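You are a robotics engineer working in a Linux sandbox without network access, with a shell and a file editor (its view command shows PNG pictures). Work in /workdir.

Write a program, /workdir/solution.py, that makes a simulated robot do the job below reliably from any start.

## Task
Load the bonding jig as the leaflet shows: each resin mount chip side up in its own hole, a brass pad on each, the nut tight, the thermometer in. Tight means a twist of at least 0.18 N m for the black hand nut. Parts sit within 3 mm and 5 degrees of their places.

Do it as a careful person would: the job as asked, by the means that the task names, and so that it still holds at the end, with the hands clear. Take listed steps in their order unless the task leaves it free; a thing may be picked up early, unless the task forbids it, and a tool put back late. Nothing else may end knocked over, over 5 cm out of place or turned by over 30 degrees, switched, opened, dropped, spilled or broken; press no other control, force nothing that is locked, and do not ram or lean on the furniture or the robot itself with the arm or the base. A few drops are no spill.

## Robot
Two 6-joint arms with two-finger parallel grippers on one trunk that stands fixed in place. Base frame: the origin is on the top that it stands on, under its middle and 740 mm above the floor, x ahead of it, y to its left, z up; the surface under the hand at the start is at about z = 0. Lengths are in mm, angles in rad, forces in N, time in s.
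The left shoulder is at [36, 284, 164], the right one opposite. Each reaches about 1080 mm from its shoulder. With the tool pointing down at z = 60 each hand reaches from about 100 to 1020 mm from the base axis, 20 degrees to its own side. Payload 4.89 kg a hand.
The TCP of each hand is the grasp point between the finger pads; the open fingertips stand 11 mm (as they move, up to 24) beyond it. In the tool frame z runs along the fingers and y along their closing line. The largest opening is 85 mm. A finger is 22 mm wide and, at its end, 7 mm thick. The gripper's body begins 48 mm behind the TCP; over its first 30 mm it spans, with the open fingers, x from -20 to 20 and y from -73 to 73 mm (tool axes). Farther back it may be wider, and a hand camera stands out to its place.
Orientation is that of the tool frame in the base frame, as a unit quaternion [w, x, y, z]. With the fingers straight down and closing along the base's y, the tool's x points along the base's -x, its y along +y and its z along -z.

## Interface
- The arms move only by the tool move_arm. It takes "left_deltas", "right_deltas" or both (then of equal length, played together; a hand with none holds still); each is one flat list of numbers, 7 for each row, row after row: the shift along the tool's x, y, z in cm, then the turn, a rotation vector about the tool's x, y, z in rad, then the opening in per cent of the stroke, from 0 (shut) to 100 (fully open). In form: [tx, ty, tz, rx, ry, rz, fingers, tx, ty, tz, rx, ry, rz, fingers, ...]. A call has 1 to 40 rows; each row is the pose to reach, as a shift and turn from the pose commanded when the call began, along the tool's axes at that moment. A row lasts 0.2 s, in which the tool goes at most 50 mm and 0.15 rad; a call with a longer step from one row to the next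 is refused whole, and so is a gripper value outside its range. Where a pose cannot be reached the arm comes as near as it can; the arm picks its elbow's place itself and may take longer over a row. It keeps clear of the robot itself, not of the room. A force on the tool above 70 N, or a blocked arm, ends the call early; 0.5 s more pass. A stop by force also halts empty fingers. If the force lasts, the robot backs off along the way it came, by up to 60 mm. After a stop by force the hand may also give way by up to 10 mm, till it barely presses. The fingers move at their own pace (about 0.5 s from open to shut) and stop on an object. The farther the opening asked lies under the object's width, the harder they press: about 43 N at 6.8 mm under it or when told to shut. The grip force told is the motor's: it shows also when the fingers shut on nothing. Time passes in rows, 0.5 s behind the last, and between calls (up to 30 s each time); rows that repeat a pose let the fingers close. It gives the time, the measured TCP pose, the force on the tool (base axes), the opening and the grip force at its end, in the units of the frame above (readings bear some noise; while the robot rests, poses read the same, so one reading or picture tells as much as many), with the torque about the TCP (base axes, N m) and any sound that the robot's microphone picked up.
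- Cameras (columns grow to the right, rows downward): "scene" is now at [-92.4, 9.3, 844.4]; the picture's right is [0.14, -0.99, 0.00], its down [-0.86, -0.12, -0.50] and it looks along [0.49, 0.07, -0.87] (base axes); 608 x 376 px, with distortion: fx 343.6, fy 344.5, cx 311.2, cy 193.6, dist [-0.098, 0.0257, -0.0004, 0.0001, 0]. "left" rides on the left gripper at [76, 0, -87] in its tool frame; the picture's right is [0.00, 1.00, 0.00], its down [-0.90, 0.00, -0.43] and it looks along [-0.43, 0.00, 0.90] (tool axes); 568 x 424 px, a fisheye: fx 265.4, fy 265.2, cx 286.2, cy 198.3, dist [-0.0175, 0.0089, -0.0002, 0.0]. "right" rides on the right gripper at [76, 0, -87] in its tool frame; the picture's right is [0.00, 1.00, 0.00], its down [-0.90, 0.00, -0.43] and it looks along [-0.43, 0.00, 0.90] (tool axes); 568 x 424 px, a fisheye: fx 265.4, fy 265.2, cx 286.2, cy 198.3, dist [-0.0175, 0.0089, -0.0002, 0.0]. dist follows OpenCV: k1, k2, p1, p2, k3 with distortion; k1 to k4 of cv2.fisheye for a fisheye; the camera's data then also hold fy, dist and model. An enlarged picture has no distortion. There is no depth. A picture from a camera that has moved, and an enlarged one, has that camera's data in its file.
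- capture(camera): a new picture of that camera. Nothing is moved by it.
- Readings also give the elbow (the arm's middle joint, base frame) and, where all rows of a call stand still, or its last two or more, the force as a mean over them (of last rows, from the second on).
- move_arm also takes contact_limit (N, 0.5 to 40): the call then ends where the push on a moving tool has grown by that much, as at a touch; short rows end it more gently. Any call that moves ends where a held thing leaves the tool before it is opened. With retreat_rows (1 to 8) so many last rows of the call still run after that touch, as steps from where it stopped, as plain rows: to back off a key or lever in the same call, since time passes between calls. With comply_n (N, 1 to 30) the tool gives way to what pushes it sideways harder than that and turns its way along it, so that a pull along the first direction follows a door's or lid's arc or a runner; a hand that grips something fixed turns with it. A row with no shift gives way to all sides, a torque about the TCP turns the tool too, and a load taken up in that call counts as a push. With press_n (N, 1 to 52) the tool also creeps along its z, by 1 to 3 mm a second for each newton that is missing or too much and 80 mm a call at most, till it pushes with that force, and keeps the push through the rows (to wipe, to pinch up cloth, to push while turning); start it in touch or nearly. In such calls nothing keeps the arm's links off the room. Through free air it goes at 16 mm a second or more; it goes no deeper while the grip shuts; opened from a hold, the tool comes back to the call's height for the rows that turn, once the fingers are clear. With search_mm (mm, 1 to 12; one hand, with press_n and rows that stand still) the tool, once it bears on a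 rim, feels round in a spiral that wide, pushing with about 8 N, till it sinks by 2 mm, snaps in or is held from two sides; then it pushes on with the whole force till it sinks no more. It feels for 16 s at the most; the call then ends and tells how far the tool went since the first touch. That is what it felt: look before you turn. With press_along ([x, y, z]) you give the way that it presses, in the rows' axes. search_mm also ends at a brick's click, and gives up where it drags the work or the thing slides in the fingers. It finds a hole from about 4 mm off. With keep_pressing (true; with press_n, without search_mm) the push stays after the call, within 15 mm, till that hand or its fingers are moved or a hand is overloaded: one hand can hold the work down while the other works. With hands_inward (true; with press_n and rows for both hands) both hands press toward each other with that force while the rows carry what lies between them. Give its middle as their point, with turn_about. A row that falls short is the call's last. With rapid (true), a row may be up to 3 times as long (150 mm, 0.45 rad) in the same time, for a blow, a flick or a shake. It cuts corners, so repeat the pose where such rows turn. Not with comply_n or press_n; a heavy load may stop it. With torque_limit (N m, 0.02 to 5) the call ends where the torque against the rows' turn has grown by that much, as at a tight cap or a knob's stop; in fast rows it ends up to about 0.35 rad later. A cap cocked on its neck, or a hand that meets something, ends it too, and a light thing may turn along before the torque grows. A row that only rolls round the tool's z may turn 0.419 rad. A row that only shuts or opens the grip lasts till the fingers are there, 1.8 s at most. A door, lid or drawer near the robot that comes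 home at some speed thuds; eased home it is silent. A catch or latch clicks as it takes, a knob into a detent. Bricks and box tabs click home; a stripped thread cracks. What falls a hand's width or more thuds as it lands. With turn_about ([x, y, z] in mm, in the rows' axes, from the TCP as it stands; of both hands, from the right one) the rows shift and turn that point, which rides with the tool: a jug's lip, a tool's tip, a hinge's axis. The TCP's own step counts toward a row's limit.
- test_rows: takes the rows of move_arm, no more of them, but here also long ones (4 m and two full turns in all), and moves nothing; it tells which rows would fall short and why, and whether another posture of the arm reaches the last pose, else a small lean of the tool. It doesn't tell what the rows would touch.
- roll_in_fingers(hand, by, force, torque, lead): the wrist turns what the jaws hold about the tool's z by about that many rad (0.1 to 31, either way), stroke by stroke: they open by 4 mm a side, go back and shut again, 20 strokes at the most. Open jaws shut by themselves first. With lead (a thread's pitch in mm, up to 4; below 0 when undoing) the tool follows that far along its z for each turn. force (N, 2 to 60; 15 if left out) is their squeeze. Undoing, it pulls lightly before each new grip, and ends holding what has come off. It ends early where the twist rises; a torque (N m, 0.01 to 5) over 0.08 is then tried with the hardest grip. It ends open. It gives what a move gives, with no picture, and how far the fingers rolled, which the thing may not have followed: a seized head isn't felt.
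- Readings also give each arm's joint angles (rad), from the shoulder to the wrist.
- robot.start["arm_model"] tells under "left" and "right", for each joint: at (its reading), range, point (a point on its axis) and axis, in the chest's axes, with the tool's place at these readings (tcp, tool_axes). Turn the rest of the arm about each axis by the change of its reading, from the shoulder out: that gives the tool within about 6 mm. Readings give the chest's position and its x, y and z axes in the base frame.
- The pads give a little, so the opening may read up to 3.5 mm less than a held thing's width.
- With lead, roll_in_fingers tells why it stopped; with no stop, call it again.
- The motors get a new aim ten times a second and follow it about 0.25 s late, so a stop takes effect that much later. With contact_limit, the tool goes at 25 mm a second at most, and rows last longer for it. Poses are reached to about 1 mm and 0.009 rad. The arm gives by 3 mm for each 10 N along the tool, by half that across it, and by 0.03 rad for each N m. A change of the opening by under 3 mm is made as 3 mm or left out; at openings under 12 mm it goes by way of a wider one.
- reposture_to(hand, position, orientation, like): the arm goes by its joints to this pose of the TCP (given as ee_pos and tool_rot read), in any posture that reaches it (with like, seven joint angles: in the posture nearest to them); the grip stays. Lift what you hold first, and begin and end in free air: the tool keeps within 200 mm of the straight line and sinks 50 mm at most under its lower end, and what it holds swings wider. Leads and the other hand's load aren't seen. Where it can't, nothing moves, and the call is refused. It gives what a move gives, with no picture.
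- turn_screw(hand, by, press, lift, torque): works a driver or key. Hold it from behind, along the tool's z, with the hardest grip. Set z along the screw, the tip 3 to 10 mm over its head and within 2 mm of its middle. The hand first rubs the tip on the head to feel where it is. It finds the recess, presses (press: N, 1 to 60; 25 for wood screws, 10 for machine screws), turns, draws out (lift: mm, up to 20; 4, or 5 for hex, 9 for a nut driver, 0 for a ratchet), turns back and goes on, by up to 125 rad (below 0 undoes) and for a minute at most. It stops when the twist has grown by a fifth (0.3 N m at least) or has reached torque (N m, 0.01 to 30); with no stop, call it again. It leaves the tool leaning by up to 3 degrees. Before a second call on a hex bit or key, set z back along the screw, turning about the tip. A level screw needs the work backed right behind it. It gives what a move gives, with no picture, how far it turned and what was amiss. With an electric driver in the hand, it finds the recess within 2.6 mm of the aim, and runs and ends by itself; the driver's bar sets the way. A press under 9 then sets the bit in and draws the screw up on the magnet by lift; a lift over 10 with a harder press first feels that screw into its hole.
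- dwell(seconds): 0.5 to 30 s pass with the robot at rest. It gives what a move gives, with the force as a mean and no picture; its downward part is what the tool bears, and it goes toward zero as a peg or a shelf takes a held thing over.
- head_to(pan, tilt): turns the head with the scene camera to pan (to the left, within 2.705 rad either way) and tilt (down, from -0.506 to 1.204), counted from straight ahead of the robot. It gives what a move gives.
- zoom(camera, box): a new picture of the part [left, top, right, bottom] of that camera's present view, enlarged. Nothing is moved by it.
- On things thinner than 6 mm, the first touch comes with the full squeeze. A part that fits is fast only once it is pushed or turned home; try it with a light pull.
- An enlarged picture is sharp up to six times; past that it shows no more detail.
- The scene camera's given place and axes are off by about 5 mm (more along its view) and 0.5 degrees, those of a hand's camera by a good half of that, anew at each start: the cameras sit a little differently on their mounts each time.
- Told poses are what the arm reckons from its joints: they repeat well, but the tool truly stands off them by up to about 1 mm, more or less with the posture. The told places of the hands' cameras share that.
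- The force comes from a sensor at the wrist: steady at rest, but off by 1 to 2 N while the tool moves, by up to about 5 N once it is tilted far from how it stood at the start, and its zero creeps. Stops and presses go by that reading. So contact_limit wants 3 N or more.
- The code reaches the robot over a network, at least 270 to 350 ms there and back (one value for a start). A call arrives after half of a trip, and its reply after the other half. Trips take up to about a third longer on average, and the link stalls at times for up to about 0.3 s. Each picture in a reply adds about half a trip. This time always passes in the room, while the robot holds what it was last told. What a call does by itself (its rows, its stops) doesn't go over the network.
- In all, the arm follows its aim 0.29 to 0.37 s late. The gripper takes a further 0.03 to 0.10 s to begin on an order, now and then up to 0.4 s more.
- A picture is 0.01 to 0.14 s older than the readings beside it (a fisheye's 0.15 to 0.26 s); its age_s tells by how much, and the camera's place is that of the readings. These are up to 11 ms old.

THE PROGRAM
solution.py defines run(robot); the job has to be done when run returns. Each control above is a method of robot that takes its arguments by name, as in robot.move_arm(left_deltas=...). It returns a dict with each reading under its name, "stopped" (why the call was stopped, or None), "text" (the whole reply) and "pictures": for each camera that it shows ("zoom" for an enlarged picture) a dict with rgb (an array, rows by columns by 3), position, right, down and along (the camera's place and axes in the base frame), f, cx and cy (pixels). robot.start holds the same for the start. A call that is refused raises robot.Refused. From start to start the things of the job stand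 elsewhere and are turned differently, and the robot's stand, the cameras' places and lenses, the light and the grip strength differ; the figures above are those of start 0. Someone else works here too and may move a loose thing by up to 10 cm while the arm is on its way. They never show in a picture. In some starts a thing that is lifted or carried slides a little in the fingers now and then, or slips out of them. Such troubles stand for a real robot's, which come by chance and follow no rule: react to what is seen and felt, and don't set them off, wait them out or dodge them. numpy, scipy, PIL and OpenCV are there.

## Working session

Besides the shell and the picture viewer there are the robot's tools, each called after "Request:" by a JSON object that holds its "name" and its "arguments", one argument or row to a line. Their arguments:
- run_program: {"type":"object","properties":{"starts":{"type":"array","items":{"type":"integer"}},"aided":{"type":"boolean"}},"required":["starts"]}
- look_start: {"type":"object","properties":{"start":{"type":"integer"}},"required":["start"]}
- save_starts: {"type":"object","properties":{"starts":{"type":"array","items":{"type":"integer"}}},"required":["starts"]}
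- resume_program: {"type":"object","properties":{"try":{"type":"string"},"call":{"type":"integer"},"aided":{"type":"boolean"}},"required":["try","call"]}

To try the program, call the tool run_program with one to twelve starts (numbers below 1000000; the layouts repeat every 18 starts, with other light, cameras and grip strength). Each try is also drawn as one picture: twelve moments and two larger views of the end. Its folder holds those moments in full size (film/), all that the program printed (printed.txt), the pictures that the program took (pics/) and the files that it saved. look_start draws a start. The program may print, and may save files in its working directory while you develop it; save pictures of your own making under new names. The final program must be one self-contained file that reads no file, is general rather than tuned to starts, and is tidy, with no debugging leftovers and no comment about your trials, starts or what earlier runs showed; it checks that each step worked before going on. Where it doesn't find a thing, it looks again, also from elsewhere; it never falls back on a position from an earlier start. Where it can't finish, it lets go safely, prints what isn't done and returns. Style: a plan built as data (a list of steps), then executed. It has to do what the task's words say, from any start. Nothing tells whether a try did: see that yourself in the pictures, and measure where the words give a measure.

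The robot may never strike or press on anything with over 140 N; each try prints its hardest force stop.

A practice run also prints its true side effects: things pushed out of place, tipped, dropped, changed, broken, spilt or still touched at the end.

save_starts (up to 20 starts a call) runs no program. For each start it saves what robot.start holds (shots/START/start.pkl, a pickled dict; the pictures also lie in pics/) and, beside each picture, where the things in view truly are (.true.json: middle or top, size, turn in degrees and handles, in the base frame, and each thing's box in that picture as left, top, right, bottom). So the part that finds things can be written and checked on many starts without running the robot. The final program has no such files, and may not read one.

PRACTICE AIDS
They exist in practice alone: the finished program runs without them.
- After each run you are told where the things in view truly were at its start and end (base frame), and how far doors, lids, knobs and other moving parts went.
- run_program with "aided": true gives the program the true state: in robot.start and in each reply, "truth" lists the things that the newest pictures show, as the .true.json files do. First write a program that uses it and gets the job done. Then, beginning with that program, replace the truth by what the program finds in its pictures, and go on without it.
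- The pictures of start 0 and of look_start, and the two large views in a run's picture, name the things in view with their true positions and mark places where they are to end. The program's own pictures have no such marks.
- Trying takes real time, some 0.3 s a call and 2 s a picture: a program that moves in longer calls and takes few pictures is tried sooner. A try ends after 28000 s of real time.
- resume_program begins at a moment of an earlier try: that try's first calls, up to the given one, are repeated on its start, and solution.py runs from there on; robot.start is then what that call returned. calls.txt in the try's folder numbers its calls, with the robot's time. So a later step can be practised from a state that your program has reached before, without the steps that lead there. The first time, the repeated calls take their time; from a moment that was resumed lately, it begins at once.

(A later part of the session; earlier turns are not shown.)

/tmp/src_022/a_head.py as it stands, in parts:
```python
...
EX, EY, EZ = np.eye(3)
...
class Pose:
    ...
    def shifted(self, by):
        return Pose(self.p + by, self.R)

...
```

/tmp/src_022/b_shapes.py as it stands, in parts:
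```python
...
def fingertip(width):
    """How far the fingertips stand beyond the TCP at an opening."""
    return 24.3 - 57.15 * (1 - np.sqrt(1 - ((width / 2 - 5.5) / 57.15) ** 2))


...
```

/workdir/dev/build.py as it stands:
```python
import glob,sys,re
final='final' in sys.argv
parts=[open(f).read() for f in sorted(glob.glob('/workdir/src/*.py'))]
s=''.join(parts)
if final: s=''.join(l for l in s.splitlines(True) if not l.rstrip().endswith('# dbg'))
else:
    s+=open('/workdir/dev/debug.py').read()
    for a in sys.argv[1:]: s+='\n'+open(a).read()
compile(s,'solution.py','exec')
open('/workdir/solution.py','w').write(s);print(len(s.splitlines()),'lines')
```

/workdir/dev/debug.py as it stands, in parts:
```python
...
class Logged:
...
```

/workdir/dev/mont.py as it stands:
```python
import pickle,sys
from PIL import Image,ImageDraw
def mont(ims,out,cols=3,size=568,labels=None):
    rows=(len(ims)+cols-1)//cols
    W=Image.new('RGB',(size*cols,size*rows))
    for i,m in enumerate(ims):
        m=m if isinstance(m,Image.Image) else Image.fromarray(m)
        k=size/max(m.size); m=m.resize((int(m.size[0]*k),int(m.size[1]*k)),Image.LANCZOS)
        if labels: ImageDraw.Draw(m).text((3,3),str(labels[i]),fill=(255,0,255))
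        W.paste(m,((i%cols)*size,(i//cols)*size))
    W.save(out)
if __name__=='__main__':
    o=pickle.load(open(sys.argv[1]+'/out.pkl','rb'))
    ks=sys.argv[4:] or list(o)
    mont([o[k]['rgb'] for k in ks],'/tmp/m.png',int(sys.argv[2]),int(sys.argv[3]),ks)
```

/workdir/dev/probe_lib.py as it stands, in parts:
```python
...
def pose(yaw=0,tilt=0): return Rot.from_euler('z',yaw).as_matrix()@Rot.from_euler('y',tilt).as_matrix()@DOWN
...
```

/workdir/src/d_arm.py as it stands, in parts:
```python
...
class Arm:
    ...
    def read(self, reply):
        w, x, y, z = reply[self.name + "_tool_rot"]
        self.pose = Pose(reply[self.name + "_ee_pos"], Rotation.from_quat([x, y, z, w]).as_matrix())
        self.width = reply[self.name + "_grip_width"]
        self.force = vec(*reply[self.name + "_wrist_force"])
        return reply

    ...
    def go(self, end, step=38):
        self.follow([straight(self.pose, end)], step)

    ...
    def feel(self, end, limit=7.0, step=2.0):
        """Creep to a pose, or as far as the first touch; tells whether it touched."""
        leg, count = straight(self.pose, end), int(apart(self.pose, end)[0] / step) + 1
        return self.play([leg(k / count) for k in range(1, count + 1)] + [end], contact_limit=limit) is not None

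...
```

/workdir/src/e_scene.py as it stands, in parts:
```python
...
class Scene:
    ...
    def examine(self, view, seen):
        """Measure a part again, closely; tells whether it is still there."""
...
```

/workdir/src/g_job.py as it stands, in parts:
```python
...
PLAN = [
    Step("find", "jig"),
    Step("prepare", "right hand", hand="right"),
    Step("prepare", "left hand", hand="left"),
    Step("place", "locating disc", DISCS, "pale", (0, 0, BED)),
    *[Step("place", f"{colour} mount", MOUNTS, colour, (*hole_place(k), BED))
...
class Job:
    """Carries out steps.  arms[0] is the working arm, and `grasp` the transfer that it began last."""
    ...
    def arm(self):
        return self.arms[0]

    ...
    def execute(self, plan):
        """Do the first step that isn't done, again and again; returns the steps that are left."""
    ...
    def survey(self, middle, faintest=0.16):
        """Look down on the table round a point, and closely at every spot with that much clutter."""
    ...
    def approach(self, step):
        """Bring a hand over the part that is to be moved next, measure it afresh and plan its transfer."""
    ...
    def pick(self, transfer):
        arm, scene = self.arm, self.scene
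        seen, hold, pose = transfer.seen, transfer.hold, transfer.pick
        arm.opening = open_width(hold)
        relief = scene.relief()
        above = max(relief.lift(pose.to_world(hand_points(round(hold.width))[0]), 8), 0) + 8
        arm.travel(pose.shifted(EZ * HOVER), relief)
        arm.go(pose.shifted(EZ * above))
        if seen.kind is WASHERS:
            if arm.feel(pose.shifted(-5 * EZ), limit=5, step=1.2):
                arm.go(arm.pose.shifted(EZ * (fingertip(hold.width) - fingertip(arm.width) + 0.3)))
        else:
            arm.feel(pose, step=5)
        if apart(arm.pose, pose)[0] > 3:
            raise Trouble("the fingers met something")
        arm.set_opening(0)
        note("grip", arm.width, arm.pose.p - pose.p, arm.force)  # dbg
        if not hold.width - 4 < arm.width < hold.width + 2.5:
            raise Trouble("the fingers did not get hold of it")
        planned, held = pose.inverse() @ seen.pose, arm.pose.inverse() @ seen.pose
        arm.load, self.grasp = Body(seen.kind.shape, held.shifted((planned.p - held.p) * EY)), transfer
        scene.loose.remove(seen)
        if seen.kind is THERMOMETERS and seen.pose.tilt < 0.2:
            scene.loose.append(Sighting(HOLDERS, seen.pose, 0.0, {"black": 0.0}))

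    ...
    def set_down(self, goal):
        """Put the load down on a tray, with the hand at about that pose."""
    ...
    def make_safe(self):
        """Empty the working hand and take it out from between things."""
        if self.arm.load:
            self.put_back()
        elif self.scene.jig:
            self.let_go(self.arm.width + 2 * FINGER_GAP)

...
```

Request:
{"name": "run_program", "arguments": {
  "starts": [61,47]
}}

```text
start 61: the program ran to its end; ended at 170 s after 62 calls; force stops 0; side effects: none; picture: runs/023_start61/film.png
truly, at the start (base frame, mm): bonding jig base middle [340.0, -30.0, 58.0], turned -90.0 degrees; white locating disc middle [405.0, 255.0, 21.0], turned -90.0 degrees; red resin mount middle [225.0, 222.0, 18.0], turned -53.0 degrees; black resin mount middle [285.0, 329.0, 18.0], turned -45.0 degrees; yellow resin mount middle [237.0, 145.0, 18.0], turned -90.0 degrees; green resin mount middle [300.0, 145.0, 18.0], turned -90.0 degrees; orange resin mount middle [300.0, 220.0, 18.0], turned -90.0 degrees; blue resin mount middle [237.0, 295.0, 18.0], turned -90.0 degrees; brass pressure pad middle [277.0, -271.0, 23.0], turned 70.0 degrees; brass pressure pad middle [408.0, -318.0, 23.0], turned 9.0 degrees; brass pressure pad middle [304.0, -355.0, 23.0], turned -90.0 degrees; brass pressure pad middle [236.0, -205.0, 23.0], turned -90.0 degrees; brass pressure pad middle [213.0, -278.0, 23.0], turned 135.0 degrees; brass pressure pad middle [236.0, -355.0, 23.0], turned -90.0 degrees; pressure plate middle [415.0, -218.0, 19.0], turned -90.0 degrees; red buffer sleeve middle [455.0, -325.0, 16.0], turned -90.0 degrees
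truly, at the end (base frame, mm): bonding jig base middle [340.0, -30.0, 58.0], turned -90.0 degrees; white locating disc middle [405.0, 255.0, 21.0], turned -90.0 degrees; red resin mount middle [225.0, 222.0, 18.0], turned -53.0 degrees; black resin mount middle [285.0, 329.0, 18.0], turned -45.0 degrees; yellow resin mount middle [237.0, 145.0, 18.0], turned -90.0 degrees; green resin mount middle [300.0, 145.0, 18.0], turned -90.0 degrees; orange resin mount middle [300.0, 220.0, 18.0], turned -90.0 degrees; blue resin mount middle [237.0, 295.0, 18.0], turned -90.0 degrees; brass pressure pad middle [277.0, -271.0, 23.0], turned 70.0 degrees; brass pressure pad middle [408.0, -318.0, 23.0], turned 9.0 degrees; brass pressure pad middle [304.0, -355.0, 23.0], turned -90.0 degrees; brass pressure pad middle [236.0, -205.0, 23.0], turned -90.0 degrees; brass pressure pad middle [213.0, -278.0, 23.0], turned 135.0 degrees; brass pressure pad middle [236.0, -355.0, 23.0], turned -90.0 degrees; pressure plate middle [415.0, -218.0, 19.0], turned -90.0 degrees; red buffer sleeve middle [455.0, -325.0, 16.0], turned -90.0 degrees
floor [ 301. -190.    8.] True tip z 7.97 [-1.8 -0.2  1.1]
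x+ [ 489. -280.   -0.] True tip z 11.07 [-0.7  0.   1. ]
x+ floor [ 467. -280.   -0.] True tip z 7.87 [-1.5 -0.6  1.9]
x- [ 192. -200.   -0.] True tip z 10.97 [-1.1  0.3  1.1]
y+ [ 341. -147.   -0.] True tip z 10.97 [-1.2  0.3  1.7]
y+ floor [ 341. -167.   -0.] True tip z 7.97 [-0.6  0.5  1.5]
y- [ 340. -413.   -0.] True tip z 10.97 [-1.2  0.4  0.7]
y- floor [ 340. -393.   -0.] True tip z 7.87 [-0.5 -0.1  1. ]

start 47: the program ran to its end; ended at 167 s after 61 calls; force stops 0; side effects: none; picture: runs/023_start47/film.png
truly, at the start (base frame, mm): bonding jig base middle [390.0, 170.0, 58.0], turned -90.0 degrees; white locating disc middle [455.0, 455.0, 21.0], turned -90.0 degrees; black resin mount middle [335.0, 484.0, 18.0], turned 77.0 degrees; yellow resin mount middle [287.0, 345.0, 18.0], turned -90.0 degrees; green resin mount middle [350.0, 345.0, 18.0], turned -90.0 degrees; orange resin mount middle [331.0, 434.0, 18.0], turned 113.0 degrees; blue resin mount middle [224.0, 569.0, 10.0], turned 42.0 degrees; brass pressure pad middle [354.0, -5.0, 23.0], turned -90.0 degrees; brass pressure pad middle [354.0, -80.0, 23.0], turned -90.0 degrees; brass pressure pad middle [354.0, -155.0, 23.0], turned -90.0 degrees; brass pressure pad middle [286.0, -5.0, 23.0], turned -90.0 degrees; brass pressure pad middle [286.0, -80.0, 23.0], turned -90.0 degrees; brass pressure pad middle [286.0, -155.0, 23.0], turned -90.0 degrees; pressure plate middle [465.0, -18.0, 19.0], turned -90.0 degrees; red buffer sleeve middle [505.0, -125.0, 16.0], turned -90.0 degrees; thick washer middle [515.0, -196.0, 11.0], turned 7.0 degrees
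truly, at the end (base frame, mm): bonding jig base middle [390.0, 170.0, 58.0], turned -90.0 degrees; white locating disc middle [455.0, 455.0, 21.0], turned -90.0 degrees; black resin mount middle [335.0, 484.0, 18.0], turned 77.0 degrees; yellow resin mount middle [287.0, 345.0, 18.0], turned -90.0 degrees; green resin mount middle [350.0, 345.0, 18.0], turned -90.0 degrees; orange resin mount middle [331.0, 434.0, 18.0], turned 113.0 degrees; blue resin mount middle [224.0, 569.0, 10.0], turned 42.0 degrees; brass pressure pad middle [354.0, -5.0, 23.0], turned -90.0 degrees; brass pressure pad middle [354.0, -80.0, 23.0], turned -90.0 degrees; brass pressure pad middle [354.0, -155.0, 23.0], turned -90.0 degrees; brass pressure pad middle [286.0, -5.0, 23.0], turned -90.0 degrees; brass pressure pad middle [286.0, -80.0, 23.0], turned -90.0 degrees; brass pressure pad middle [286.0, -155.0, 23.0], turned -90.0 degrees; pressure plate middle [465.0, -18.0, 19.0], turned -90.0 degrees; red buffer sleeve middle [505.0, -125.0, 16.0], turned -90.0 degrees; thick washer middle [515.0, -196.0, 11.0], turned 7.0 degrees
floor [ 469. -170.    8.] True tip z 7.37 [0.1 0.2 1.3]
x+ [537. -81.   0.] True tip z 10.27 [0.5 0.  0.8]
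x+ floor [515. -80.   0.] True tip z 7.37 [0.4 0.1 0.8]
x- [241. -80.   0.] True tip z 10.47 [0.  0.3 1.2]
y+ [389.  53.   0.] True tip z 10.37 [-0.2 -0.1  0.9]
y+ floor [389.  33.   0.] True tip z 7.37 [-0.1 -0.1  0.6]
y- [ 389. -214.    0.] True tip z 10.37 [ 0.2 -0.1  0.9]
y- floor [ 389. -194.    0.] True tip z 7.37 [ 0.2 -0.3  0.8]
```

```bash
cd /workdir; cat dev/ed.py; python - <<'E'
import re
p='src/g_job.py'; s=open(p).read()
old='''            if arm.feel(pose.shifted(-5 * EZ), limit=5, step=1.2):
                arm.go(arm.pose.shifted(EZ * (fingertip(hold.width) - fingertip(arm.width) + 0.3)))
'''
new='''            # The fingertips sink as they shut.  That helps over a tray's rim, but not on its floor.
            if arm.feel(pose.shifted(-5 * EZ), limit=5, step=1.2) and not hold.cost:
                arm.go(arm.pose.shifted(EZ * (fingertip(hold.width) - fingertip(arm.width) + 0.3)))
'''
assert old in s
open(p,'w').write(s.replace(old,new))
E
cat > dev/x_wash.py <<'E'
def run(robot):
    robot = Logged(robot)
    job = Job(robot)
    job.execute(PLAN[:2])
    step = next(s for s in PLAN if s.part == "washer")
    for k in range(3):
        try:
            transfer, seating = job.approach(step)
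            print("hold", transfer.hold.cost, seating, transfer.seen.pose.p.round(1))
            if seating: break
            job.pick(transfer)
            print("picked", job.arm.width, job.arm.pose.p - transfer.pick.p, job.arm.force)
            job.set_down(transfer.place)
            print("set down")
        except Trouble as e:
            print("trouble", e, job.arm.width, job.arm.pose.p - transfer.pick.p, job.arm.force)
            job.make_safe(); job.survey(job.arm.pose.p * (1, 1, 0))
    print([t.p.round(1) for t in job.scene.trays]); job.survey(job.scene.trays[0].p); print([t.p.round(1) for t in job.scene.trays])
E
python dev/build.py dev/x_wash.py
```

```text
def sub(f,a,b,n=1):
    f='/workdir/src/'+f if '/' not in f else f
    s=open(f).read(); assert s.count(a)>=1,(f,a); open(f,'w').write(s.replace(a,b,n))
def between(f,a,b,new):
    f='/workdir/src/'+f if '/' not in f else f
    s=open(f).read(); i=s.index(a); j=s.index(b,i+1) if b else len(s); open(f,'w').write(s[:i]+new+s[j:])
1952 lines
```

Request:
{"name": "run_program", "arguments": {
  "starts": [61,47]
}}

```text
start 61: the program ran to its end; ended at 154 s after 75 calls; force stops 0; side effects: none; picture: runs/024_start61/film.png
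truly, at the start (base frame, mm): bonding jig base middle [340.0, -30.0, 58.0], turned -90.0 degrees; white locating disc middle [405.0, 255.0, 21.0], turned -90.0 degrees; red resin mount middle [225.0, 222.0, 18.0], turned -53.0 degrees; black resin mount middle [285.0, 329.0, 18.0], turned -45.0 degrees; yellow resin mount middle [237.0, 145.0, 18.0], turned -90.0 degrees; green resin mount middle [300.0, 145.0, 18.0], turned -90.0 degrees; orange resin mount middle [300.0, 220.0, 18.0], turned -90.0 degrees; blue resin mount middle [237.0, 295.0, 18.0], turned -90.0 degrees; brass pressure pad middle [277.0, -271.0, 23.0], turned 70.0 degrees; brass pressure pad middle [408.0, -318.0, 23.0], turned 9.0 degrees; brass pressure pad middle [304.0, -355.0, 23.0], turned -90.0 degrees; brass pressure pad middle [236.0, -205.0, 23.0], turned -90.0 degrees; brass pressure pad middle [213.0, -278.0, 23.0], turned 135.0 degrees; brass pressure pad middle [236.0, -355.0, 23.0], turned -90.0 degrees; pressure plate middle [415.0, -218.0, 19.0], turned -90.0 degrees; red buffer sleeve middle [455.0, -325.0, 16.0], turned -90.0 degrees
truly, at the end (base frame, mm): bonding jig base middle [340.0, -30.0, 58.0], turned -90.0 degrees; white locating disc middle [405.0, 255.0, 21.0], turned -90.0 degrees; red resin mount middle [225.0, 222.0, 18.0], turned -53.0 degrees; black resin mount middle [285.0, 329.0, 18.0], turned -45.0 degrees; yellow resin mount middle [237.0, 145.0, 18.0], turned -90.0 degrees; green resin mount middle [300.0, 145.0, 18.0], turned -90.0 degrees; orange resin mount middle [300.0, 220.0, 18.0], turned -90.0 degrees; blue resin mount middle [237.0, 295.0, 18.0], turned -90.0 degrees; brass pressure pad middle [277.0, -271.0, 23.0], turned 70.0 degrees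; brass pressure pad middle [408.0, -318.0, 23.0], turned 9.0 degrees; brass pressure pad middle [304.0, -355.0, 23.0], turned -90.0 degrees; brass pressure pad middle [236.0, -205.0, 23.0], turned -90.0 degrees; brass pressure pad middle [213.0, -278.0, 23.0], turned 135.0 degrees; brass pressure pad middle [236.0, -355.0, 23.0], turned -90.0 degrees; pressure plate middle [415.0, -218.0, 19.0], turned -90.0 degrees; red buffer sleeve middle [455.0, -324.0, 16.0], turned -90.0 degrees
hold 1 False [ 472.  -394.9    8. ]
picked 28.1 [-0.17640714 -0.273618   -0.37930655] [-0.7 -0.8  3.5]
set down
hold 0 True [ 341.2 -300.3    8. ]
[array([ 340.5, -280.1,   -0. ])]
[array([ 340.7, -279.7,   -0. ])]

start 47: the program ran to its end; ended at 275 s after 146 calls; force stops 0; side effects: none; picture: runs/024_start47/film.png
truly, at the start (base frame, mm): bonding jig base middle [390.0, 170.0, 58.0], turned -90.0 degrees; white locating disc middle [455.0, 455.0, 21.0], turned -90.0 degrees; black resin mount middle [335.0, 484.0, 18.0], turned 77.0 degrees; yellow resin mount middle [287.0, 345.0, 18.0], turned -90.0 degrees; green resin mount middle [350.0, 345.0, 18.0], turned -90.0 degrees; orange resin mount middle [331.0, 434.0, 18.0], turned 113.0 degrees; blue resin mount middle [224.0, 569.0, 10.0], turned 42.0 degrees; brass pressure pad middle [354.0, -5.0, 23.0], turned -90.0 degrees; brass pressure pad middle [354.0, -80.0, 23.0], turned -90.0 degrees; brass pressure pad middle [354.0, -155.0, 23.0], turned -90.0 degrees; brass pressure pad middle [286.0, -5.0, 23.0], turned -90.0 degrees; brass pressure pad middle [286.0, -80.0, 23.0], turned -90.0 degrees; brass pressure pad middle [286.0, -155.0, 23.0], turned -90.0 degrees; pressure plate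 middle [465.0, -18.0, 19.0], turned -90.0 degrees; red buffer sleeve middle [505.0, -125.0, 16.0], turned -90.0 degrees; thick washer middle [515.0, -196.0, 11.0], turned 7.0 degrees
truly, at the end (base frame, mm): bonding jig base middle [390.0, 170.0, 58.0], turned -90.0 degrees; white locating disc middle [455.0, 455.0, 21.0], turned -90.0 degrees; red resin mount middle [281.0, 462.0, 18.0], turned 10.0 degrees; black resin mount middle [335.0, 484.0, 18.0], turned 77.0 degrees; yellow resin mount middle [287.0, 345.0, 18.0], turned -90.0 degrees; green resin mount middle [350.0, 345.0, 18.0], turned -90.0 degrees; orange resin mount middle [331.0, 434.0, 18.0], turned 113.0 degrees; blue resin mount middle [224.0, 569.0, 10.0], turned 42.0 degrees; brass pressure pad middle [354.0, -5.0, 23.0], turned -90.0 degrees; brass pressure pad middle [354.0, -80.0, 23.0], turned -90.0 degrees; brass pressure pad middle [354.0, -155.0, 23.0], turned -90.0 degrees; brass pressure pad middle [286.0, -5.0, 23.0], turned -90.0 degrees; brass pressure pad middle [286.0, -80.0, 23.0], turned -90.0 degrees; brass pressure pad middle [286.0, -155.0, 23.0], turned -90.0 degrees; pressure plate middle [465.0, -18.0, 19.0], turned -90.0 degrees; red buffer sleeve middle [505.0, -125.0, 16.0], turned -90.0 degrees
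hold 1 False [ 514.9 -195.9    8. ]
trouble the fingers did not get hold of it 0.0 [0.79009812 0.63464359 1.32069344] [-1.8  0.9  6.9]
hold 0 False [ 514.1 -191.5    8. ]
trouble the fingers did not get hold of it 0.0 [ 0.03565638 -0.2434393   0.61381031] [-0.4  0.1  0.5]
hold 0 False [ 513.9 -191.4    8. ]
trouble the fingers did not get hold of it 0.0 [-0.55245506 -0.3178055  -0.18618969] [-0.6 -0.3  0.2]
[array([389.6, -79.5,  -0. ])]
[array([389.4, -80.1,  -0. ])]
```

```bash
cd /workdir; grep -E "transfer|examine \[|grip|STOPPED|SOUND" runs/024_start47/log.txt | cut -c1-200; ls runs/024_start47/dbg | grep examine.jpg; python - <<'E'
import sys,cv2,glob
sys.path.insert(0,'dev')
from mont import mont
fs=sorted(glob.glob('runs/024_start47/dbg/*examine.jpg'))+sorted(glob.glob('runs/024_start61/dbg/*examine.jpg'))[:1]
mont([cv2.imread(f)[...,::-1].copy() for f in fs],'/tmp/m.png',2,450,[f[5:] for f in fs])
E
```

```text
  36   43.6  125 transfer right cost 1.440 hold 1 27.800 lean 0.000 0.000 tilt 0.000 0.000 [320,-40,8]
  38   88.6  129 examine [514.91,-195.93,8.00] [0.24,-0.02,0.00] 0.000 0.834 pale
  39   88.6  131 transfer right cost 1.441 hold 1 27.800 lean 0.000 0.000 tilt 0.000 0.000 [320,-40,8]
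  43   98.7  149 grip 0.000 [0.79,0.63,1.32] [-1.80,0.90,6.90]
  66  105.4  229 transfer right cost 8.136 hold 0 27 lean 0.550 0.640 tilt 0.000 1.190 [479,-154,10]
  68  142.4  232 examine [514.09,-191.46,8.00] [3.65,0.53,-0.00] 0.000 0.500 pale
  69  142.4  234 transfer right cost 8.107 hold 0 27 lean 0.550 0.640 tilt 0.000 1.190 [479,-154,10]
  73  151.6  241 grip 0.000 [0.04,-0.24,0.61] [-0.40,0.10,0.50]
  95  157.7  299 transfer right cost 8.136 hold 0 27 lean 0.550 0.640 tilt 0.000 1.190 [478,-154,10]
  97  188.3  302 examine [513.87,-191.35,8.00] [3.61,-0.61,-0.00] 0.000 0.506 pale
  98  188.3  304 transfer right cost 8.106 hold 0 27 lean 0.550 0.640 tilt 0.000 1.190 [478,-154,10]
 102  197.5  311 grip 0.000 [-0.55,-0.32,-0.19] [-0.60,-0.30,0.20]
024_examine.jpg
044_examine.jpg
063_examine.jpg
```

View /tmp/m.png

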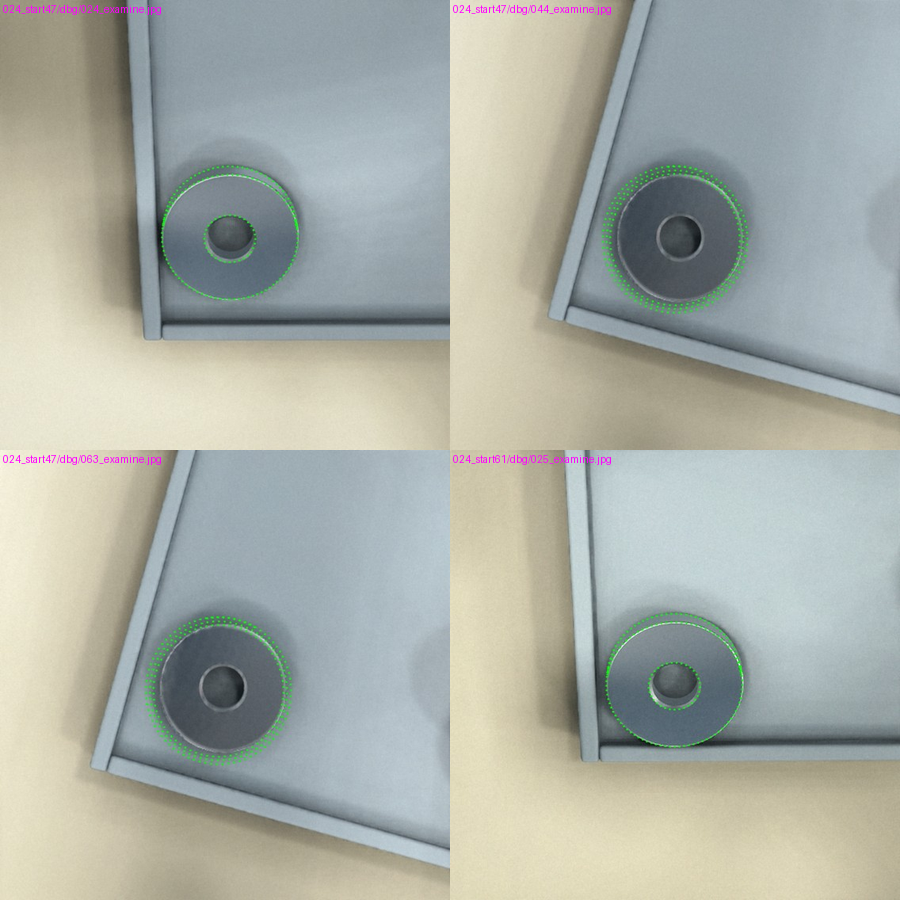

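```bash
cd /workdir; cat src/c_vision.py; cat dev/t_ident.py
```

```text
# ---------------------------------------------------------------------------------------------
# Pictures, and fitting shapes to their edges

HUES = {"red": (2, 11), "orange": (23, 11), "yellow": (52, 13), "green": (135, 25), "blue": (221, 20)}
COLOUR_RINGS = (0.55, 0.7, 0.85, 1.3, 1.6, 1.9)
CHIP_RADII = np.arange(2.0, 11.0)


def sample(image, uv):
    """Bilinear look-up at an array of pixel places."""
    flat = np.asarray(uv, np.float32).reshape(-1, 2)
    columns = 4096
    padded = np.zeros(((len(flat) // columns + 1) * columns, 2), np.float32)
    padded[:len(flat)] = flat
    values = cv2.remap(image, padded.reshape(-1, columns, 2), None, cv2.INTER_LINEAR,
                       borderMode=cv2.BORDER_REPLICATE)
    values = values.reshape(len(padded), -1)
    return values[:len(flat)].reshape(*np.shape(uv)[:-1], values.shape[1])


def camera_pose(picture):
    axes = np.column_stack([picture["right"], picture["down"], picture["along"]])
    u, _, vt = np.linalg.svd(axes)
    return Pose(picture["position"], u @ vt)


def through_lens(lens, local):
    """Pixel places of points given in a camera's frame."""
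    depth = np.maximum(local[..., 2], 1e-3)
    x, y = local[..., 0] / depth, local[..., 1] / depth
    k = lens.get("dist")
    if lens.get("model") == "fisheye":
        off = np.hypot(x, y) + 1e-12
        a = np.arctan(off)
        scale = a * (1 + k[0] * a ** 2 + k[1] * a ** 4 + k[2] * a ** 6 + k[3] * a ** 8) / off
    elif k is not None:
        square = np.minimum(x * x + y * y, 2.0)
        scale = 1 + k[0] * square + k[1] * square ** 2
    else:
        scale = 1.0
    return np.stack([lens["cx"] + lens["f"] * scale * x, lens["cy"] + lens.get("fy", lens["f"]) * scale * y], -1)


class Eye:
    """A camera at a pose, and the bodies that stand in its way."""

    def __init__(self, lens, camera, blockers=()):
        self.lens, self.camera, self.blockers = lens, camera, list(blockers)
        self.size = vec(*lens["rgb"].shape[1::-1])

    def project(self, points):
        return through_lens(self.lens, self.camera.to_local(points))

    def shows(self, points, margin=3):
        uv = self.project(points)
        inside = ((uv > margin) & (uv < self.size - 1 - margin)).all(-1)
        return inside & (self.camera.to_local(points)[..., 2] > 20)

    def pixel_size(self, point):
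        return max(self.camera.to_local(point)[2], 20) / self.lens["f"]

    def at_height(self, point, z):
        """The point on the same line of sight at another height."""
        way = point - self.camera.p
        return self.camera.p + way * (z - self.camera.p[2]) / way[2]

    def box_round(self, point, radius):
        """A square part of the picture that holds a ball."""
        half = self.lens["f"] * np.arcsin(min(radius / np.linalg.norm(point - self.camera.p), 0.6))
        middle = np.clip(self.project(point), half, self.size - half)
        return [int(v) for v in (*(middle - half), *(middle + half))]

    def outline(self, body, others=(), spacing=None):
        """The body's edge points that can be seen, in its own frame, with their normals in the picture."""
        eye = self.camera.p
        spacing = spacing or 6 * self.pixel_size(body.pose.p)
        local, tangents = edges_of(body.shape, body.pose.to_local(eye), spacing)
        points = body.pose.to_world(local)
        along = self.project(points + tangents @ body.pose.R.T * 0.1) - self.project(points)
        seen = self.shows(points) & ~hidden_by(body, points, eye, -0.08)
        seen &= np.linalg.norm(along, axis=1) * self.pixel_size(body.pose.p) > 0.025
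        for other in self.blockers:
            seen &= ~hidden_by(other, points, eye, -0.5)
        for other in others:
            seen &= ~hidden_by(other, points, eye, -0.1)
        return local[seen], unit(along[seen]) @ np.array([[0.0, -1.0], [1.0, 0.0]])


class View(Eye):
    """A picture, seen through the camera that took it."""

    def __init__(self, picture, mount_error=Pose(), blockers=()):
        self.told = camera_pose(picture)
        super().__init__(picture, self.told @ mount_error, blockers)
        self.rgb = np.ascontiguousarray(picture["rgb"])
        self.tone = (255 * ((self.rgb.astype(np.float32) + 6) / 261) ** 0.7).astype(np.float32)
        self.soft = cv2.GaussianBlur(self.tone, (0, 0), 1.0)
        self._directions = {}

    def shrunk(self, pixel, point):
        """The same view with pixels that span that much at a point."""
        side = int(self.size[0] * min(1, self.pixel_size(point) / pixel))
        scale = side / self.size[0]
        picture = dict(self.lens, rgb=cv2.resize(self.rgb, None, fx=scale, fy=scale, interpolation=cv2.INTER_AREA))
        picture.update({key: self.lens[key] * scale for key in ("f", "fy") if key in self.lens})
        picture.update({key: (self.lens[key] + 0.5) * scale - 0.5 for key in ("cx", "cy")})
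        return View(picture, self.told.inverse() @ self.camera, self.blockers)

    @cached_property
    def edges(self):
        """For each pixel the doubled angle of its colour gradient, as a vector of length 0 to 1."""
        gx, gy = cv2.Sobel(self.soft, -1, 1, 0, scale=1 / 8), cv2.Sobel(self.soft, -1, 0, 1, scale=1 / 8)
        xx, yy, xy = (gx * gx).sum(2), (gy * gy).sum(2), (gx * gy).sum(2)
        return np.dstack([xx - yy, 2 * xy]) / (xx + yy + 3.0 ** 2)[..., None]

    def directions(self, blur):
        if blur not in self._directions:
            self._directions[blur] = cv2.GaussianBlur(self.edges, (0, 0), blur)
        return self._directions[blur]

    def covered_by(self, bodies):
        """The pixels in which some bodies show, with a small margin."""
        mask = np.zeros(self.rgb.shape[:2], np.uint8)
        for points in solids(bodies):
            if self.camera.to_local(points)[:, 2].min() > 10:
                cv2.fillConvexPoly(mask, cv2.convexHull(self.project(points).round().astype(np.int32)), 1)
        return cv2.dilate(mask, cv2.getStructuringElement(cv2.MORPH_ELLIPSE, (9, 9))) > 0

    def traced(self, bodies):
        """The pixels in which the edges of some bodies show, give or take a millimetre."""
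        mask = np.zeros(self.rgb.shape[:2], np.float32)
        for body in bodies:
            pixel = self.pixel_size(body.pose.p)
            local, normals = self.outline(body, spacing=3)
            uv, along = self.project(body.pose.to_world(local)), normals[:, ::-1] * (2 / pixel, -2 / pixel)
            cv2.polylines(mask, np.int32(np.stack([uv - along, uv + along], 1)), False, 1, int(2 / pixel) + 1)
        return mask

    def clutter(self, points, known, known_edges):
        """How many edges that run all ways (0 to 1) lie round each point, other than known ones."""
        strength = np.linalg.norm(self.edges, axis=2) * ~self.covered_by(known + self.blockers) * (1 - known_edges)
        blur = 12 / self.pixel_size(points.mean(0))
        every_way = cv2.GaussianBlur(strength ** 2, (0, 0), blur)
        one_way = np.linalg.norm(cv2.GaussianBlur(self.edges * strength[..., None], (0, 0), blur), axis=2)
        return sample(every_way - one_way, self.project(points))[:, 0]

    def chip_shows(self, mount):
        """Whether the top face of a mount at a pose bears a chip."""
        ways = np.array([heading(a) for a in np.arange(24) * np.pi / 12])
        tones = sample(self.soft, self.project(mount.to_world(CHIP_RADII[:, None, None] * ways + EZ * MOUNT.height)))
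        contrast = np.median(np.linalg.norm(tones[2:] - tones[:-2], axis=2).max(0))
        note("chip", contrast)  # dbg
        return contrast > 14

    def likeness(self, body, others=()):
        """How well (0 to 1) a body's colour in the picture goes with each colour's name."""
        uv = self.project(body.pose.to_world(self.outline(body, others)[0]))
        middle = (uv.min(0) + uv.max(0)) / 2
        inside, around = (sample(self.rgb, middle + (cv2.convexHull(np.float32(uv))[:, 0] - middle) * scales)
                          .reshape(-1, 3) / np.float32(255) for scales in np.reshape(COLOUR_RINGS, (2, 3, 1, 1)))
        hues, saturations, _ = cv2.cvtColor(inside[None], cv2.COLOR_RGB2HSV)[0].T
        hue, saturation, _ = cv2.cvtColor(np.median(inside, 0)[None, None], cv2.COLOR_RGB2HSV)[0, 0]
        lightness = np.median(inside) / max(np.median(around), 0.05)
        vivid = np.interp(saturation, (0.25, 0.42), (0, 1))
        scores = {name: vivid * np.exp(-0.5 * (wrap(hue - own, 360) / leeway) ** 2)
                  for name, (own, leeway) in HUES.items()}
        scores["brass"] = min(1.0, 3 * np.mean((saturations > 0.3) & (np.abs(hues - 47) < 22)))
        scores["black"] = (1 - vivid) * max(np.interp(lightness, (0.5, 0.75), (1, 0)),
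                                            np.interp(np.median(inside), (0.25, 0.35), (1, 0)))
        scores["pale"] = (1 - vivid) * np.interp(lightness, (0.35, 0.55), (0, 1))
        return scores

    def nearest_edges(self, uv, normals, reach):
        """How far along each normal the likeliest edge lies (px), and how clear it is (0 to 1)."""
        steps = np.arange(-reach - 1.5, reach + 1.6, 0.5)
        line = uv[:, None] + steps[None, :, None] * normals[:, None]
        aside = 2.0 * normals[:, None, ::-1] * (1, -1)
        profile = sum(sample(self.soft, line + k * aside) for k in (-1, 0, 1)) / 3
        slope = np.linalg.norm(profile[:, 4:] - profile[:, :-4], axis=2) / 2
        steps = steps[3:-3]
        before, here, after = slope[:, :-2], slope[:, 1:-1], slope[:, 2:]
        clear = here ** 2 / (here ** 2 + 3.0 ** 2) * ((here >= before) & (here > after))
        merit = clear * (1 + 0.12 * np.log1p(here)) * np.exp(-(steps / reach) ** 2)
        rows, best = np.arange(len(uv)), merit.argmax(1)
        a, b, c = before[rows, best], here[rows, best], after[rows, best]
        return steps[best] + np.clip(0.25 * (c - a) / np.maximum(2 * b - a - c, 1e-6), -0.25, 0.25), clear[rows, best]


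def doubled(normals):
    return np.stack([normals[..., 0] ** 2 - normals[..., 1] ** 2, 2 * normals[..., 0] * normals[..., 1]], -1)


def best_shifts(view, body, others, reach, plane):
    """Slide a body in a plane (two directions); the two places where its outline matches best, with scores."""
    pixel = view.pixel_size(body.pose.p)
    local, normals = view.outline(body, others, max(12 * pixel, body.shape.radius / 12))
    if len(local) < 8:
        return [(-1.0, body.pose)]
    points = body.pose.to_world(local)
    uv = view.project(points)
    rates = np.stack([view.project(points + way) - uv for way in plane])
    step = max(2.5 * pixel, reach / 30)
    ticks = np.arange(-int(reach / step), int(reach / step) + 1) * step
    shifts = np.stack(np.meshgrid(ticks, ticks), -1).reshape(-1, 2)
    shifts = shifts[np.linalg.norm(shifts, axis=1) <= reach]
    found = sample(view.directions(round(0.5 * step / pixel + 0.3)), uv + np.tensordot(shifts, rates, 1))
    scores = (found * doubled(normals)).sum(2).mean(1)
    best = scores.argmax()
    second = np.where(np.linalg.norm(shifts - shifts[best], axis=1) > 4 * step + 3, scores, -1).argmax()
    return [(scores[k], body.pose.shifted(shifts[k] @ np.array(plane))) for k in (best, second)
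            if scores[k] >= min(scores[best], 0.5 * scores[best])]


def solve_edges(places, targets, normals, weights, start, spread, scale):
    """Robust least squares: the parameters that bring places(parameters) onto the edges found."""
    values = np.array(start, float)
    misses = ((places(values) - targets) * normals).sum(1)
    nudges = np.diag(np.minimum(spread, 1e-3))
    rates = np.column_stack([(((places(values + n) - targets) * normals).sum(1) - misses) / n.sum() for n in nudges])
    prior = 1 / np.square(spread)
    change = np.zeros(len(values))
    for _ in range(5):
        trust = 0.25 * weights / (1 + ((misses + rates @ change) / scale) ** 2) ** 2 / scale ** 2
        change = np.linalg.solve(rates.T @ (rates * trust[:, None]) + np.diag(prior),
                                 -rates.T @ (trust * misses) - prior * values)
    return values + change


Fit = namedtuple("Fit", "pose quality count weakest", defaults=(0.0, 0, 0.0))
LEVEL = (30, 30, 1e-4, 1e-6, 1e-6, 0.3)
STANDING = (30, 30, 5, 1e-6, 1e-6, 0.3)
FREE = (30, 30, 10, 0.3, 0.3, 0.3)


def fit_at(view, body, others=()):
    """How well (0 to 1) a picture bears out a body's outline: in all, and in its weakest direction."""
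    local, normals = view.outline(body, others)
    if len(local) < 12:
        return Fit(body.pose)
    uv = view.project(body.pose.to_world(local))
    reach = np.clip(round(0.7 / view.pixel_size(body.pose.p)), 2, 5)
    offsets, clear = view.nearest_edges(uv, normals, reach)
    along = (unit(sample(view.directions(1), uv + offsets[:, None] * normals)) * doubled(normals)).sum(1)
    scores = clear * np.exp(-(offsets / (0.75 * reach)) ** 2) * np.clip(along + 0.2, 0, 1)
    facing = (normals @ np.array([heading(k * np.pi / 6)[:2] for k in range(6)]).T) ** 4
    return Fit(body.pose, float(scores.mean()), len(local), float((scores @ facing / (facing.sum(0) + 1)).min()))


def refine(view, body, others=(), spread=LEVEL, axes=np.eye(3)):
    """Fit a body to the edges near its outline.  spread: how far it may shift and turn along axes."""
    def posed(values):
        return body.pose.turned(turn(axes @ values[3:]), middle).shifted(axes @ values[:3])

    middle, values = middle_of(body), np.zeros(6)
    for reach in (7, 5, 3.5, 2.5, 2, 2):
        pose = posed(values)
        local, normals = view.outline(Body(body.shape, pose), others)
        if len(local) < 12:
            return Fit(body.pose)
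        uv = view.project(pose.to_world(local))
        offsets, clear = view.nearest_edges(uv, normals, reach)
        values = solve_edges(lambda v: view.project(posed(v).to_world(local)), uv + offsets[:, None] * normals,
                             normals, clear, values, np.array(spread, float), 0.6 * reach)
    return fit_at(view, Body(body.shape, posed(values)), others)


def locate_all(view, shape, guesses, reach, others=(), spread=LEVEL, axes=np.eye(3), plane=(EX, EY), keep=3):
    """Distinct fits of a shape within reach of the guessed poses, the best first."""
    rough = sorted((found for pose in guesses for found in best_shifts(view, Body(shape, pose), others, reach, plane)),
                   key=lambda found: -found[0])
    starts = []
    for _, pose in rough:
        if len(starts) < keep and all(max(apart(pose, other) / (6, 0.03)) > 1 for other in starts):
            starts.append(pose)
    return sorted((refine(view, Body(shape, pose), others, spread, axes) for pose in starts),
                  key=lambda fit: -fit.quality)


def locate(*args, **options):
    return locate_all(*args, **options)[0]


def fit_in_fingers(view, body, hand, width):
    """Fit a held body, which may have slid or swivelled between the fingers; of like fits, the nearest."""
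    x, y, z = hand.R.T
    pinch = hand.p + z * (fingertip(width) - 5)
    guesses = [body.pose.turned(turn(y * angle), pinch) for angle in (0, -0.12, 0.12, -0.3, 0.3, -0.5, 0.5)]
    freedom = dict(spread=(4, 1, 4, 0.03, 0.2, 0.05), axes=hand.R)
    coarse = view.shrunk(0.4, middle_of(body))
    rough = [refine(coarse, body, **freedom), *locate_all(coarse, body.shape, guesses, 15, plane=(x, z), **freedom)]
    fits = [refine(view, Body(body.shape, fit.pose), **freedom) for fit in rough]
    return max(fits, key=lambda fit: fit.quality - apart(fit.pose, body.pose) @ (0.006, 0.25))


def spun(shape, pose):
    """A pose turned about its own axis in every way that looks different."""
    count = 1 if shape.symmetry == ROUND else 36 // shape.symmetry
    return [pose @ upright((0, 0, 0), 2 * np.pi * k / 36) for k in range(count)]


def tiles(middle, half_x, half_y, pitch):
    """Places on a grid round a middle."""
    xs, ys = (np.arange(-round(half / pitch), round(half / pitch) + 1) * pitch for half in (half_x, half_y))
    return np.stack(np.meshgrid(middle[0] + xs, middle[1] + ys, [0.0]), -1).reshape(-1, 3)


def calibrate(views, base):
    """How a hand camera really sits on its mount, from views of the bare base all round."""
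    def split(values):
        return (Pose(values[:3], turn(values[3:6])),
                upright(base.p + (*values[6:8], 0), base.yaw + values[8]))

    values = np.zeros(9)
    spread = vec(3, 3, 3, 0.006, 0.006, 0.006, 20, 20, 0.1)
    for reach in (None, 6, 4, 3, 2, 2):
        error, pose = split(values)
        matches = []
        for view in views:
            view.camera = view.told @ error
            seen_at = pose if reach else locate(view, BASE, [pose], 12, spread=(30, 30, 3, 0.005, 0.005, 0.1)).pose
            local, normals = view.outline(Body(BASE, seen_at))
            uv = view.project(seen_at.to_world(local))
            offsets, clear = view.nearest_edges(uv, normals, reach or 3)
            matches.append((local, uv + offsets[:, None] * normals, normals, clear))

        def places(v):
            error, pose = split(v)
            return np.vstack([through_lens(view.lens, (view.told @ error).to_local(pose.to_world(match[0])))
                              for view, match in zip(views, matches)])

        targets, normals, clear = (np.concatenate([m[k] for m in matches]) for k in (1, 2, 3))
        values = solve_edges(places, targets, normals, clear * (1 if reach else 400), values, spread,
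                             0.8 * reach if reach else 20)
    return split(values)


"""python dev/t_ident.py RUNDIR... : re-run identify on saved crops (neighbours and trays as saved)."""
import sys,time; sys.path.insert(0,'/workdir/dev')
import lib
from lib import *
NAMES='disc plate mount pad sleeve washer nut thermo holder'.split()
def scene_of(run,call=0):
    sts=[pickle.load(open(f,'rb')) for f in glob.glob(f'/workdir/runs/{run}/state/*.pkl')]; sts.sort(key=lambda s:s['calls'])
    st=([s for s in sts if s['calls']<=call] or sts[:1])[-1]
    sc=Scene(); sc.jig,sc.leaflet,sc.trays=Pose(*st['jig']),Pose(*st['leaflet']),[Pose(*t) for t in st['trays']]
    sc.seated={PLAN[k].part:Body(PLAN[k].kind.shape,Pose(PLAN[k].seat)) for k in st['done'] if PLAN[k].kind}
    return sc
if __name__=='__main__':
    ims,labs=[],[]
    for arg in sys.argv[1:]:
        run,*only=arg.split(':')
        sc=scene_of(run); calls={l.split()[4][4:7]:int(l.split()[0]) for l in open(f'/workdir/runs/{run}/log.txt') if ' pic ' in l}
        if only and '-' in only[0]: a,b=only[0].split('-'); only=[','.join('%03d'%k for k in range(int(a),int(b)+1))]; sc=scene_of(run,calls[a])
        for f in sorted(glob.glob(f'/workdir/runs/{run}/dbg/*identify.pkl')):
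            n=f.split('/')[-1][:3]
            if only and n not in only[0].split(','): continue
            v,b,o=load(f); more=pickle.load(open(f,'rb'))['more']
            big=v.pixel_size(more['spot'])*568>150 and b and b[0].shape.radius>40
            kinds=[DISCS if b[0].shape.radius>65 else PLATES] if big else SMALL_KINDS
            if more.get('reach',30)<30: continue
            msg=[]; lib.note=lambda *a: msg.append(a) if 'identify' in a[0] else None
            t=time.time(); n0=len(sc.loose); sc.identify(lambda p,r:v,more['spot'],kinds); new=sc.loose[n0:]
            print(run[4:],n,'%.1fs'%(time.time()-t),'+'+','.join(NAMES[KINDS.index(s.kind)] for s in new),' '.join('%s/%d/%.2f'%(NAMES[k],t,m) for k,t,m in msg[-1][1][:3]))
            ims.append(draw(v,[s.body for s in new])[40:-40,40:-40]); labs.append(n+' '+','.join(NAMES[KINDS.index(s.kind)]+'%.2f'%s.merit for s in new))
    cols=int(np.ceil(np.sqrt(len(ims)*1.5)))
    mont(ims,'/tmp/m.png',cols,min(400,1800//cols),labs)
```

```bash
cd /workdir; grep -h " examine \[" runs/0{18,19,20,21,22}*/log.txt | awk '{printf "%.2f %s %s\n",$8,$9,$7}' | sort -n | awk 'NR<=24{printf "%s | ",$0} END{print NR}'; grep -n -B2 -A3 "grip 0.000" runs/022_start{47,35}/log.txt | cut -c1-190 | head -30
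```

```text
0.19 brass 89.770 | 0.41 brass 91.435 | 0.66 brass 132.586 | 0.68 brass 125.303 | 0.69 brass 124.962 | 0.69 pale 0.000 | 0.71 black 0.000 | 0.71 pale 0.000 | 0.72 black 0.000 | 0.72 pale 0.000 | 0.73 black 0.000 | 0.73 pale 0.000 | 0.73 pale 0.000 | 0.74 black 0.000 | 0.74 black 0.000 | 0.74 pale 0.000 | 0.74 pale 0.000 | 0.74 pale 0.000 | 0.74 pale 0.000 | 0.74 pale 0.000 | 0.74 pale 0.000 | 0.76 black 0.000 | 0.76 black 0.000 | 0.76 black 0.000 | 289
runs/022_start47/log.txt-237- 102  220.2  342       pic dbg/054_examine
runs/022_start47/log.txt-238- 103  220.2  343 transfer left cost 0.398 hold 0 30 lean 0.000 0.000 tilt 0.000 0.000 [348,194,21]
runs/022_start47/log.txt:239: 107  228.3  350 grip 0.000 [-0.46,0.28,-0.80] [0.30,0.60,-0.20]
runs/022_start47/log.txt-240- 107  228.3  350 TROUBLE the fingers did not get hold of it [330.50,433.80,37.20]
runs/022_start47/log.txt-241- 107  228.3  350 == place the orange mount
runs/022_start47/log.txt-242- 111  235.7  357 spot [274.50,461.80,18] 0.664
--
runs/022_start47/log.txt-549- 359  672.3 1046 transfer right cost 1.452 hold 1 27.800 lean 0.000 0.000 tilt 0.000 0.000 [299,-20,8]
runs/022_start47/log.txt-550- 364  684.4 1058    STOPPED move_arm stopped in row 2 (right hand): the held thing left the tool; the commanded pose is now the measured one
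runs/022_start47/log.txt:551: 364  684.4 1058 grip 0.000 [0.42,0.12,1.42] [0.60,0,0.10]
runs/022_start47/log.txt-552- 364  684.4 1058 TROUBLE the fingers did not get hold of it [515.20,-196,36.50]
runs/022_start47/log.txt-553- 364  684.4 1058 == place the washer
runs/022_start47/log.txt-554- 368  690.6 1068 spot [519.20,-192,18] 0.590
--
runs/022_start35/log.txt-235- 101  228.6  354       pic dbg/053_examine
runs/022_start35/log.txt-236- 102  228.6  354 transfer left cost 0.233 hold 0 30 lean 0.000 0.000 tilt 0.000 0.000 [298,44,21]
runs/022_start35/log.txt:237: 106  237.4  362 grip 0.000 [-0.18,-0.43,-0.40] [-0.20,0.10,0]
runs/022_start35/log.txt-238- 106  237.4  362 TROUBLE the fingers did not get hold of it [300.10,269.30,37.60]
runs/022_start35/log.txt-239- 106  237.4  362 == place the orange mount
runs/022_start35/log.txt-240- 110  245.2  371 spot [300.10,345.30,18] 0.703
```

```bash
cd /workdir; cat dev/lib.py | head -30; grep -nE "identify \(|survey \[" runs/024_start47/log.txt | sed -n '24,46p' | cut -c1-330; ls runs/024_start47/state
```

```text
import glob,pickle,sys,os
sys.path.insert(0,'/workdir/dev')
from itertools import islice
def note(*a): pass
def show(*a,**k): pass
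for _f in sorted(glob.glob('/workdir/src/*.py')):
    exec(compile(open(_f).read(),_f,'exec'))
from mont import mont
np.set_printoptions(precision=2,suppress=True,linewidth=200)
def draw(view,bodies,others=(),k=1,im=None,col=(0,255,0)):
    if im is None: im=cv2.resize(view.rgb,None,fx=k,fy=k,interpolation=cv2.INTER_CUBIC)
    for b in bodies:
        l,n=view.outline(b,[o for o in others if o is not b])
        for u in (view.project(b.pose.to_world(l))+.5)*k-.5:
            cv2.circle(im,(int(u[0]*16),int(u[1]*16)),12,col,-1,cv2.LINE_AA,4)
    return im
def load(path):
    d=pickle.load(open(path,'rb'))
    un=lambda b:Body(Shape([Drum(*x) for x in b[0]['drums']],[Ring(*x) for x in b[0]['rings']],[Box(*x) for x in b[0]['boxes']],[Loop(*x) for x in b[0]['loops']],b[0]['symmetry']),Pose(b[1],b[2]))
    v=View(dict(d['lens'],rgb=cv2.imdecode(d['png'],1)),Pose(),[un(b) for b in d['blockers']]);v.camera=Pose(*d['camera'])
    return v,[un(b) for b in d['bodies']],[un(b) for b in d['others']]
class FakeRobot:
    Refused=KeyError
    def __init__(s,start): s.start=start
def job_at(path):
    st=pickle.load(open(path,'rb')); job=Job(FakeRobot(st['start'])); sc=job.scene
    sc.jig,sc.leaflet,sc.trays=Pose(*st['jig']),Pose(*st['leaflet']),[Pose(*t) for t in st['trays']]
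    job.done=[PLAN[k] for k in st['done']]
    sc.seated={s.part:Body(s.kind.shape,Pose(s.seat)) for s in job.done if s.kind}
    sc.loose=[Sighting(KINDS[k],Pose(*p),q,l) for k,p,q,l in st['loose']]
108:  49  105.4  170    identify ((1 0 0.790))
113:  50  105.4  172    identify ((3 0 0.820) (3 180 0.320) (2 0 0.250) (7 180 0.230))
117:  51  105.4  175    identify ((3 0 0.820) (3 180 0.260) (2 0 0.240) (6 0 0.230))
122:  52  105.4  178    identify ((3 0 0.800) (2 0 0.320) (2 0 0.310) (6 0 0.220))
126:  53  105.4  180    identify ((3 0 0.810) (2 0 0.320) (2 0 0.310) (6 0 0.250))
131:  54  105.4  183    identify ((3 0 0.860) (2 0 0.330) (3 0 0.310) (2 0 0.300))
135:  55  105.4  186    identify ((3 0 0.860) (2 0 0.320) (2 0 0.290) (6 0 0.240))
139:  56  105.4  188    identify ((4 0 0.930) (2 0 0.290) (5 0 0.290) (7 0 0.270))
143:  57  105.4  190    identify ((5 0 0.720) (7 0 0.560) (7 180 0.530) (4 7 0.460))
146:  58  105.4  192    identify ((6 0 0.860) (6 180 0.330) (3 0 0.260) (6 0 0.120))
152:  59  105.4  196    identify ((7 0 0.590) (4 5 0.460) (6 150 0.380) (3 132 0.230))
157:  60  105.4  200    identify ((7 0 0.570) (4 11 0.460) (4 10 0.460) (4 3 0.460))
163:  61  105.4  204    identify ((7 0 0.200) (7 76 0.190) (2 58 0.190) (2 60 0.170))
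170:  62  105.4  209    identify ((7 70 0.470) (7 88 0.120) (8 0 0.110) (6 88 0.070))
176:  63  105.4  214    identify ((4 88 0.420) (4 88 0.420) (2 90 0.300) (7 95 0.290))
181:  64  105.4  219    identify ((6 90 0.350) (2 95 0.260) (6 88 0.250) (2 91 0.230))
187:  65  105.4  224    identify ((7 0 0.260) (7 69 0.180) (7 92 0.150))
190:  65  105.4  224 survey [515.10,-196.50,0] ((3 brass [354,-154,8] 0 0.860) (3 brass [354,-79,8] 0 0.820) (3 brass [354,-4,8] 0 0.810) (3 brass [286,-79,8] 0 0.810) (3 brass [286,-4,8] 0 0.790) (3 brass [286,-155,8] 0 0.760) (1 pale [465,-18,8] 0 0.790) (4 red [505,-125,8] 0 0.930) (5 pale [515,-191,8] 0 0.720) (6 black [426,
196:  78  157.7  250    identify ()
198:  79  157.7  252    identify ((1 0 0.780))
203:  80  157.7  254    identify ((3 0 0.800) (3 180 0.280) (7 180 0.240) (7 180 0.220))
207:  81  157.7  257    identify ((3 0 0.820) (7 180 0.250) (7 180 0.240) (3 180 0.230))
212:  82  157.7  259    identify ((3 0 0.800) (2 0 0.350) (2 0 0.300) (7 180 0.210))
01_5.pkl
02_35.pkl
```

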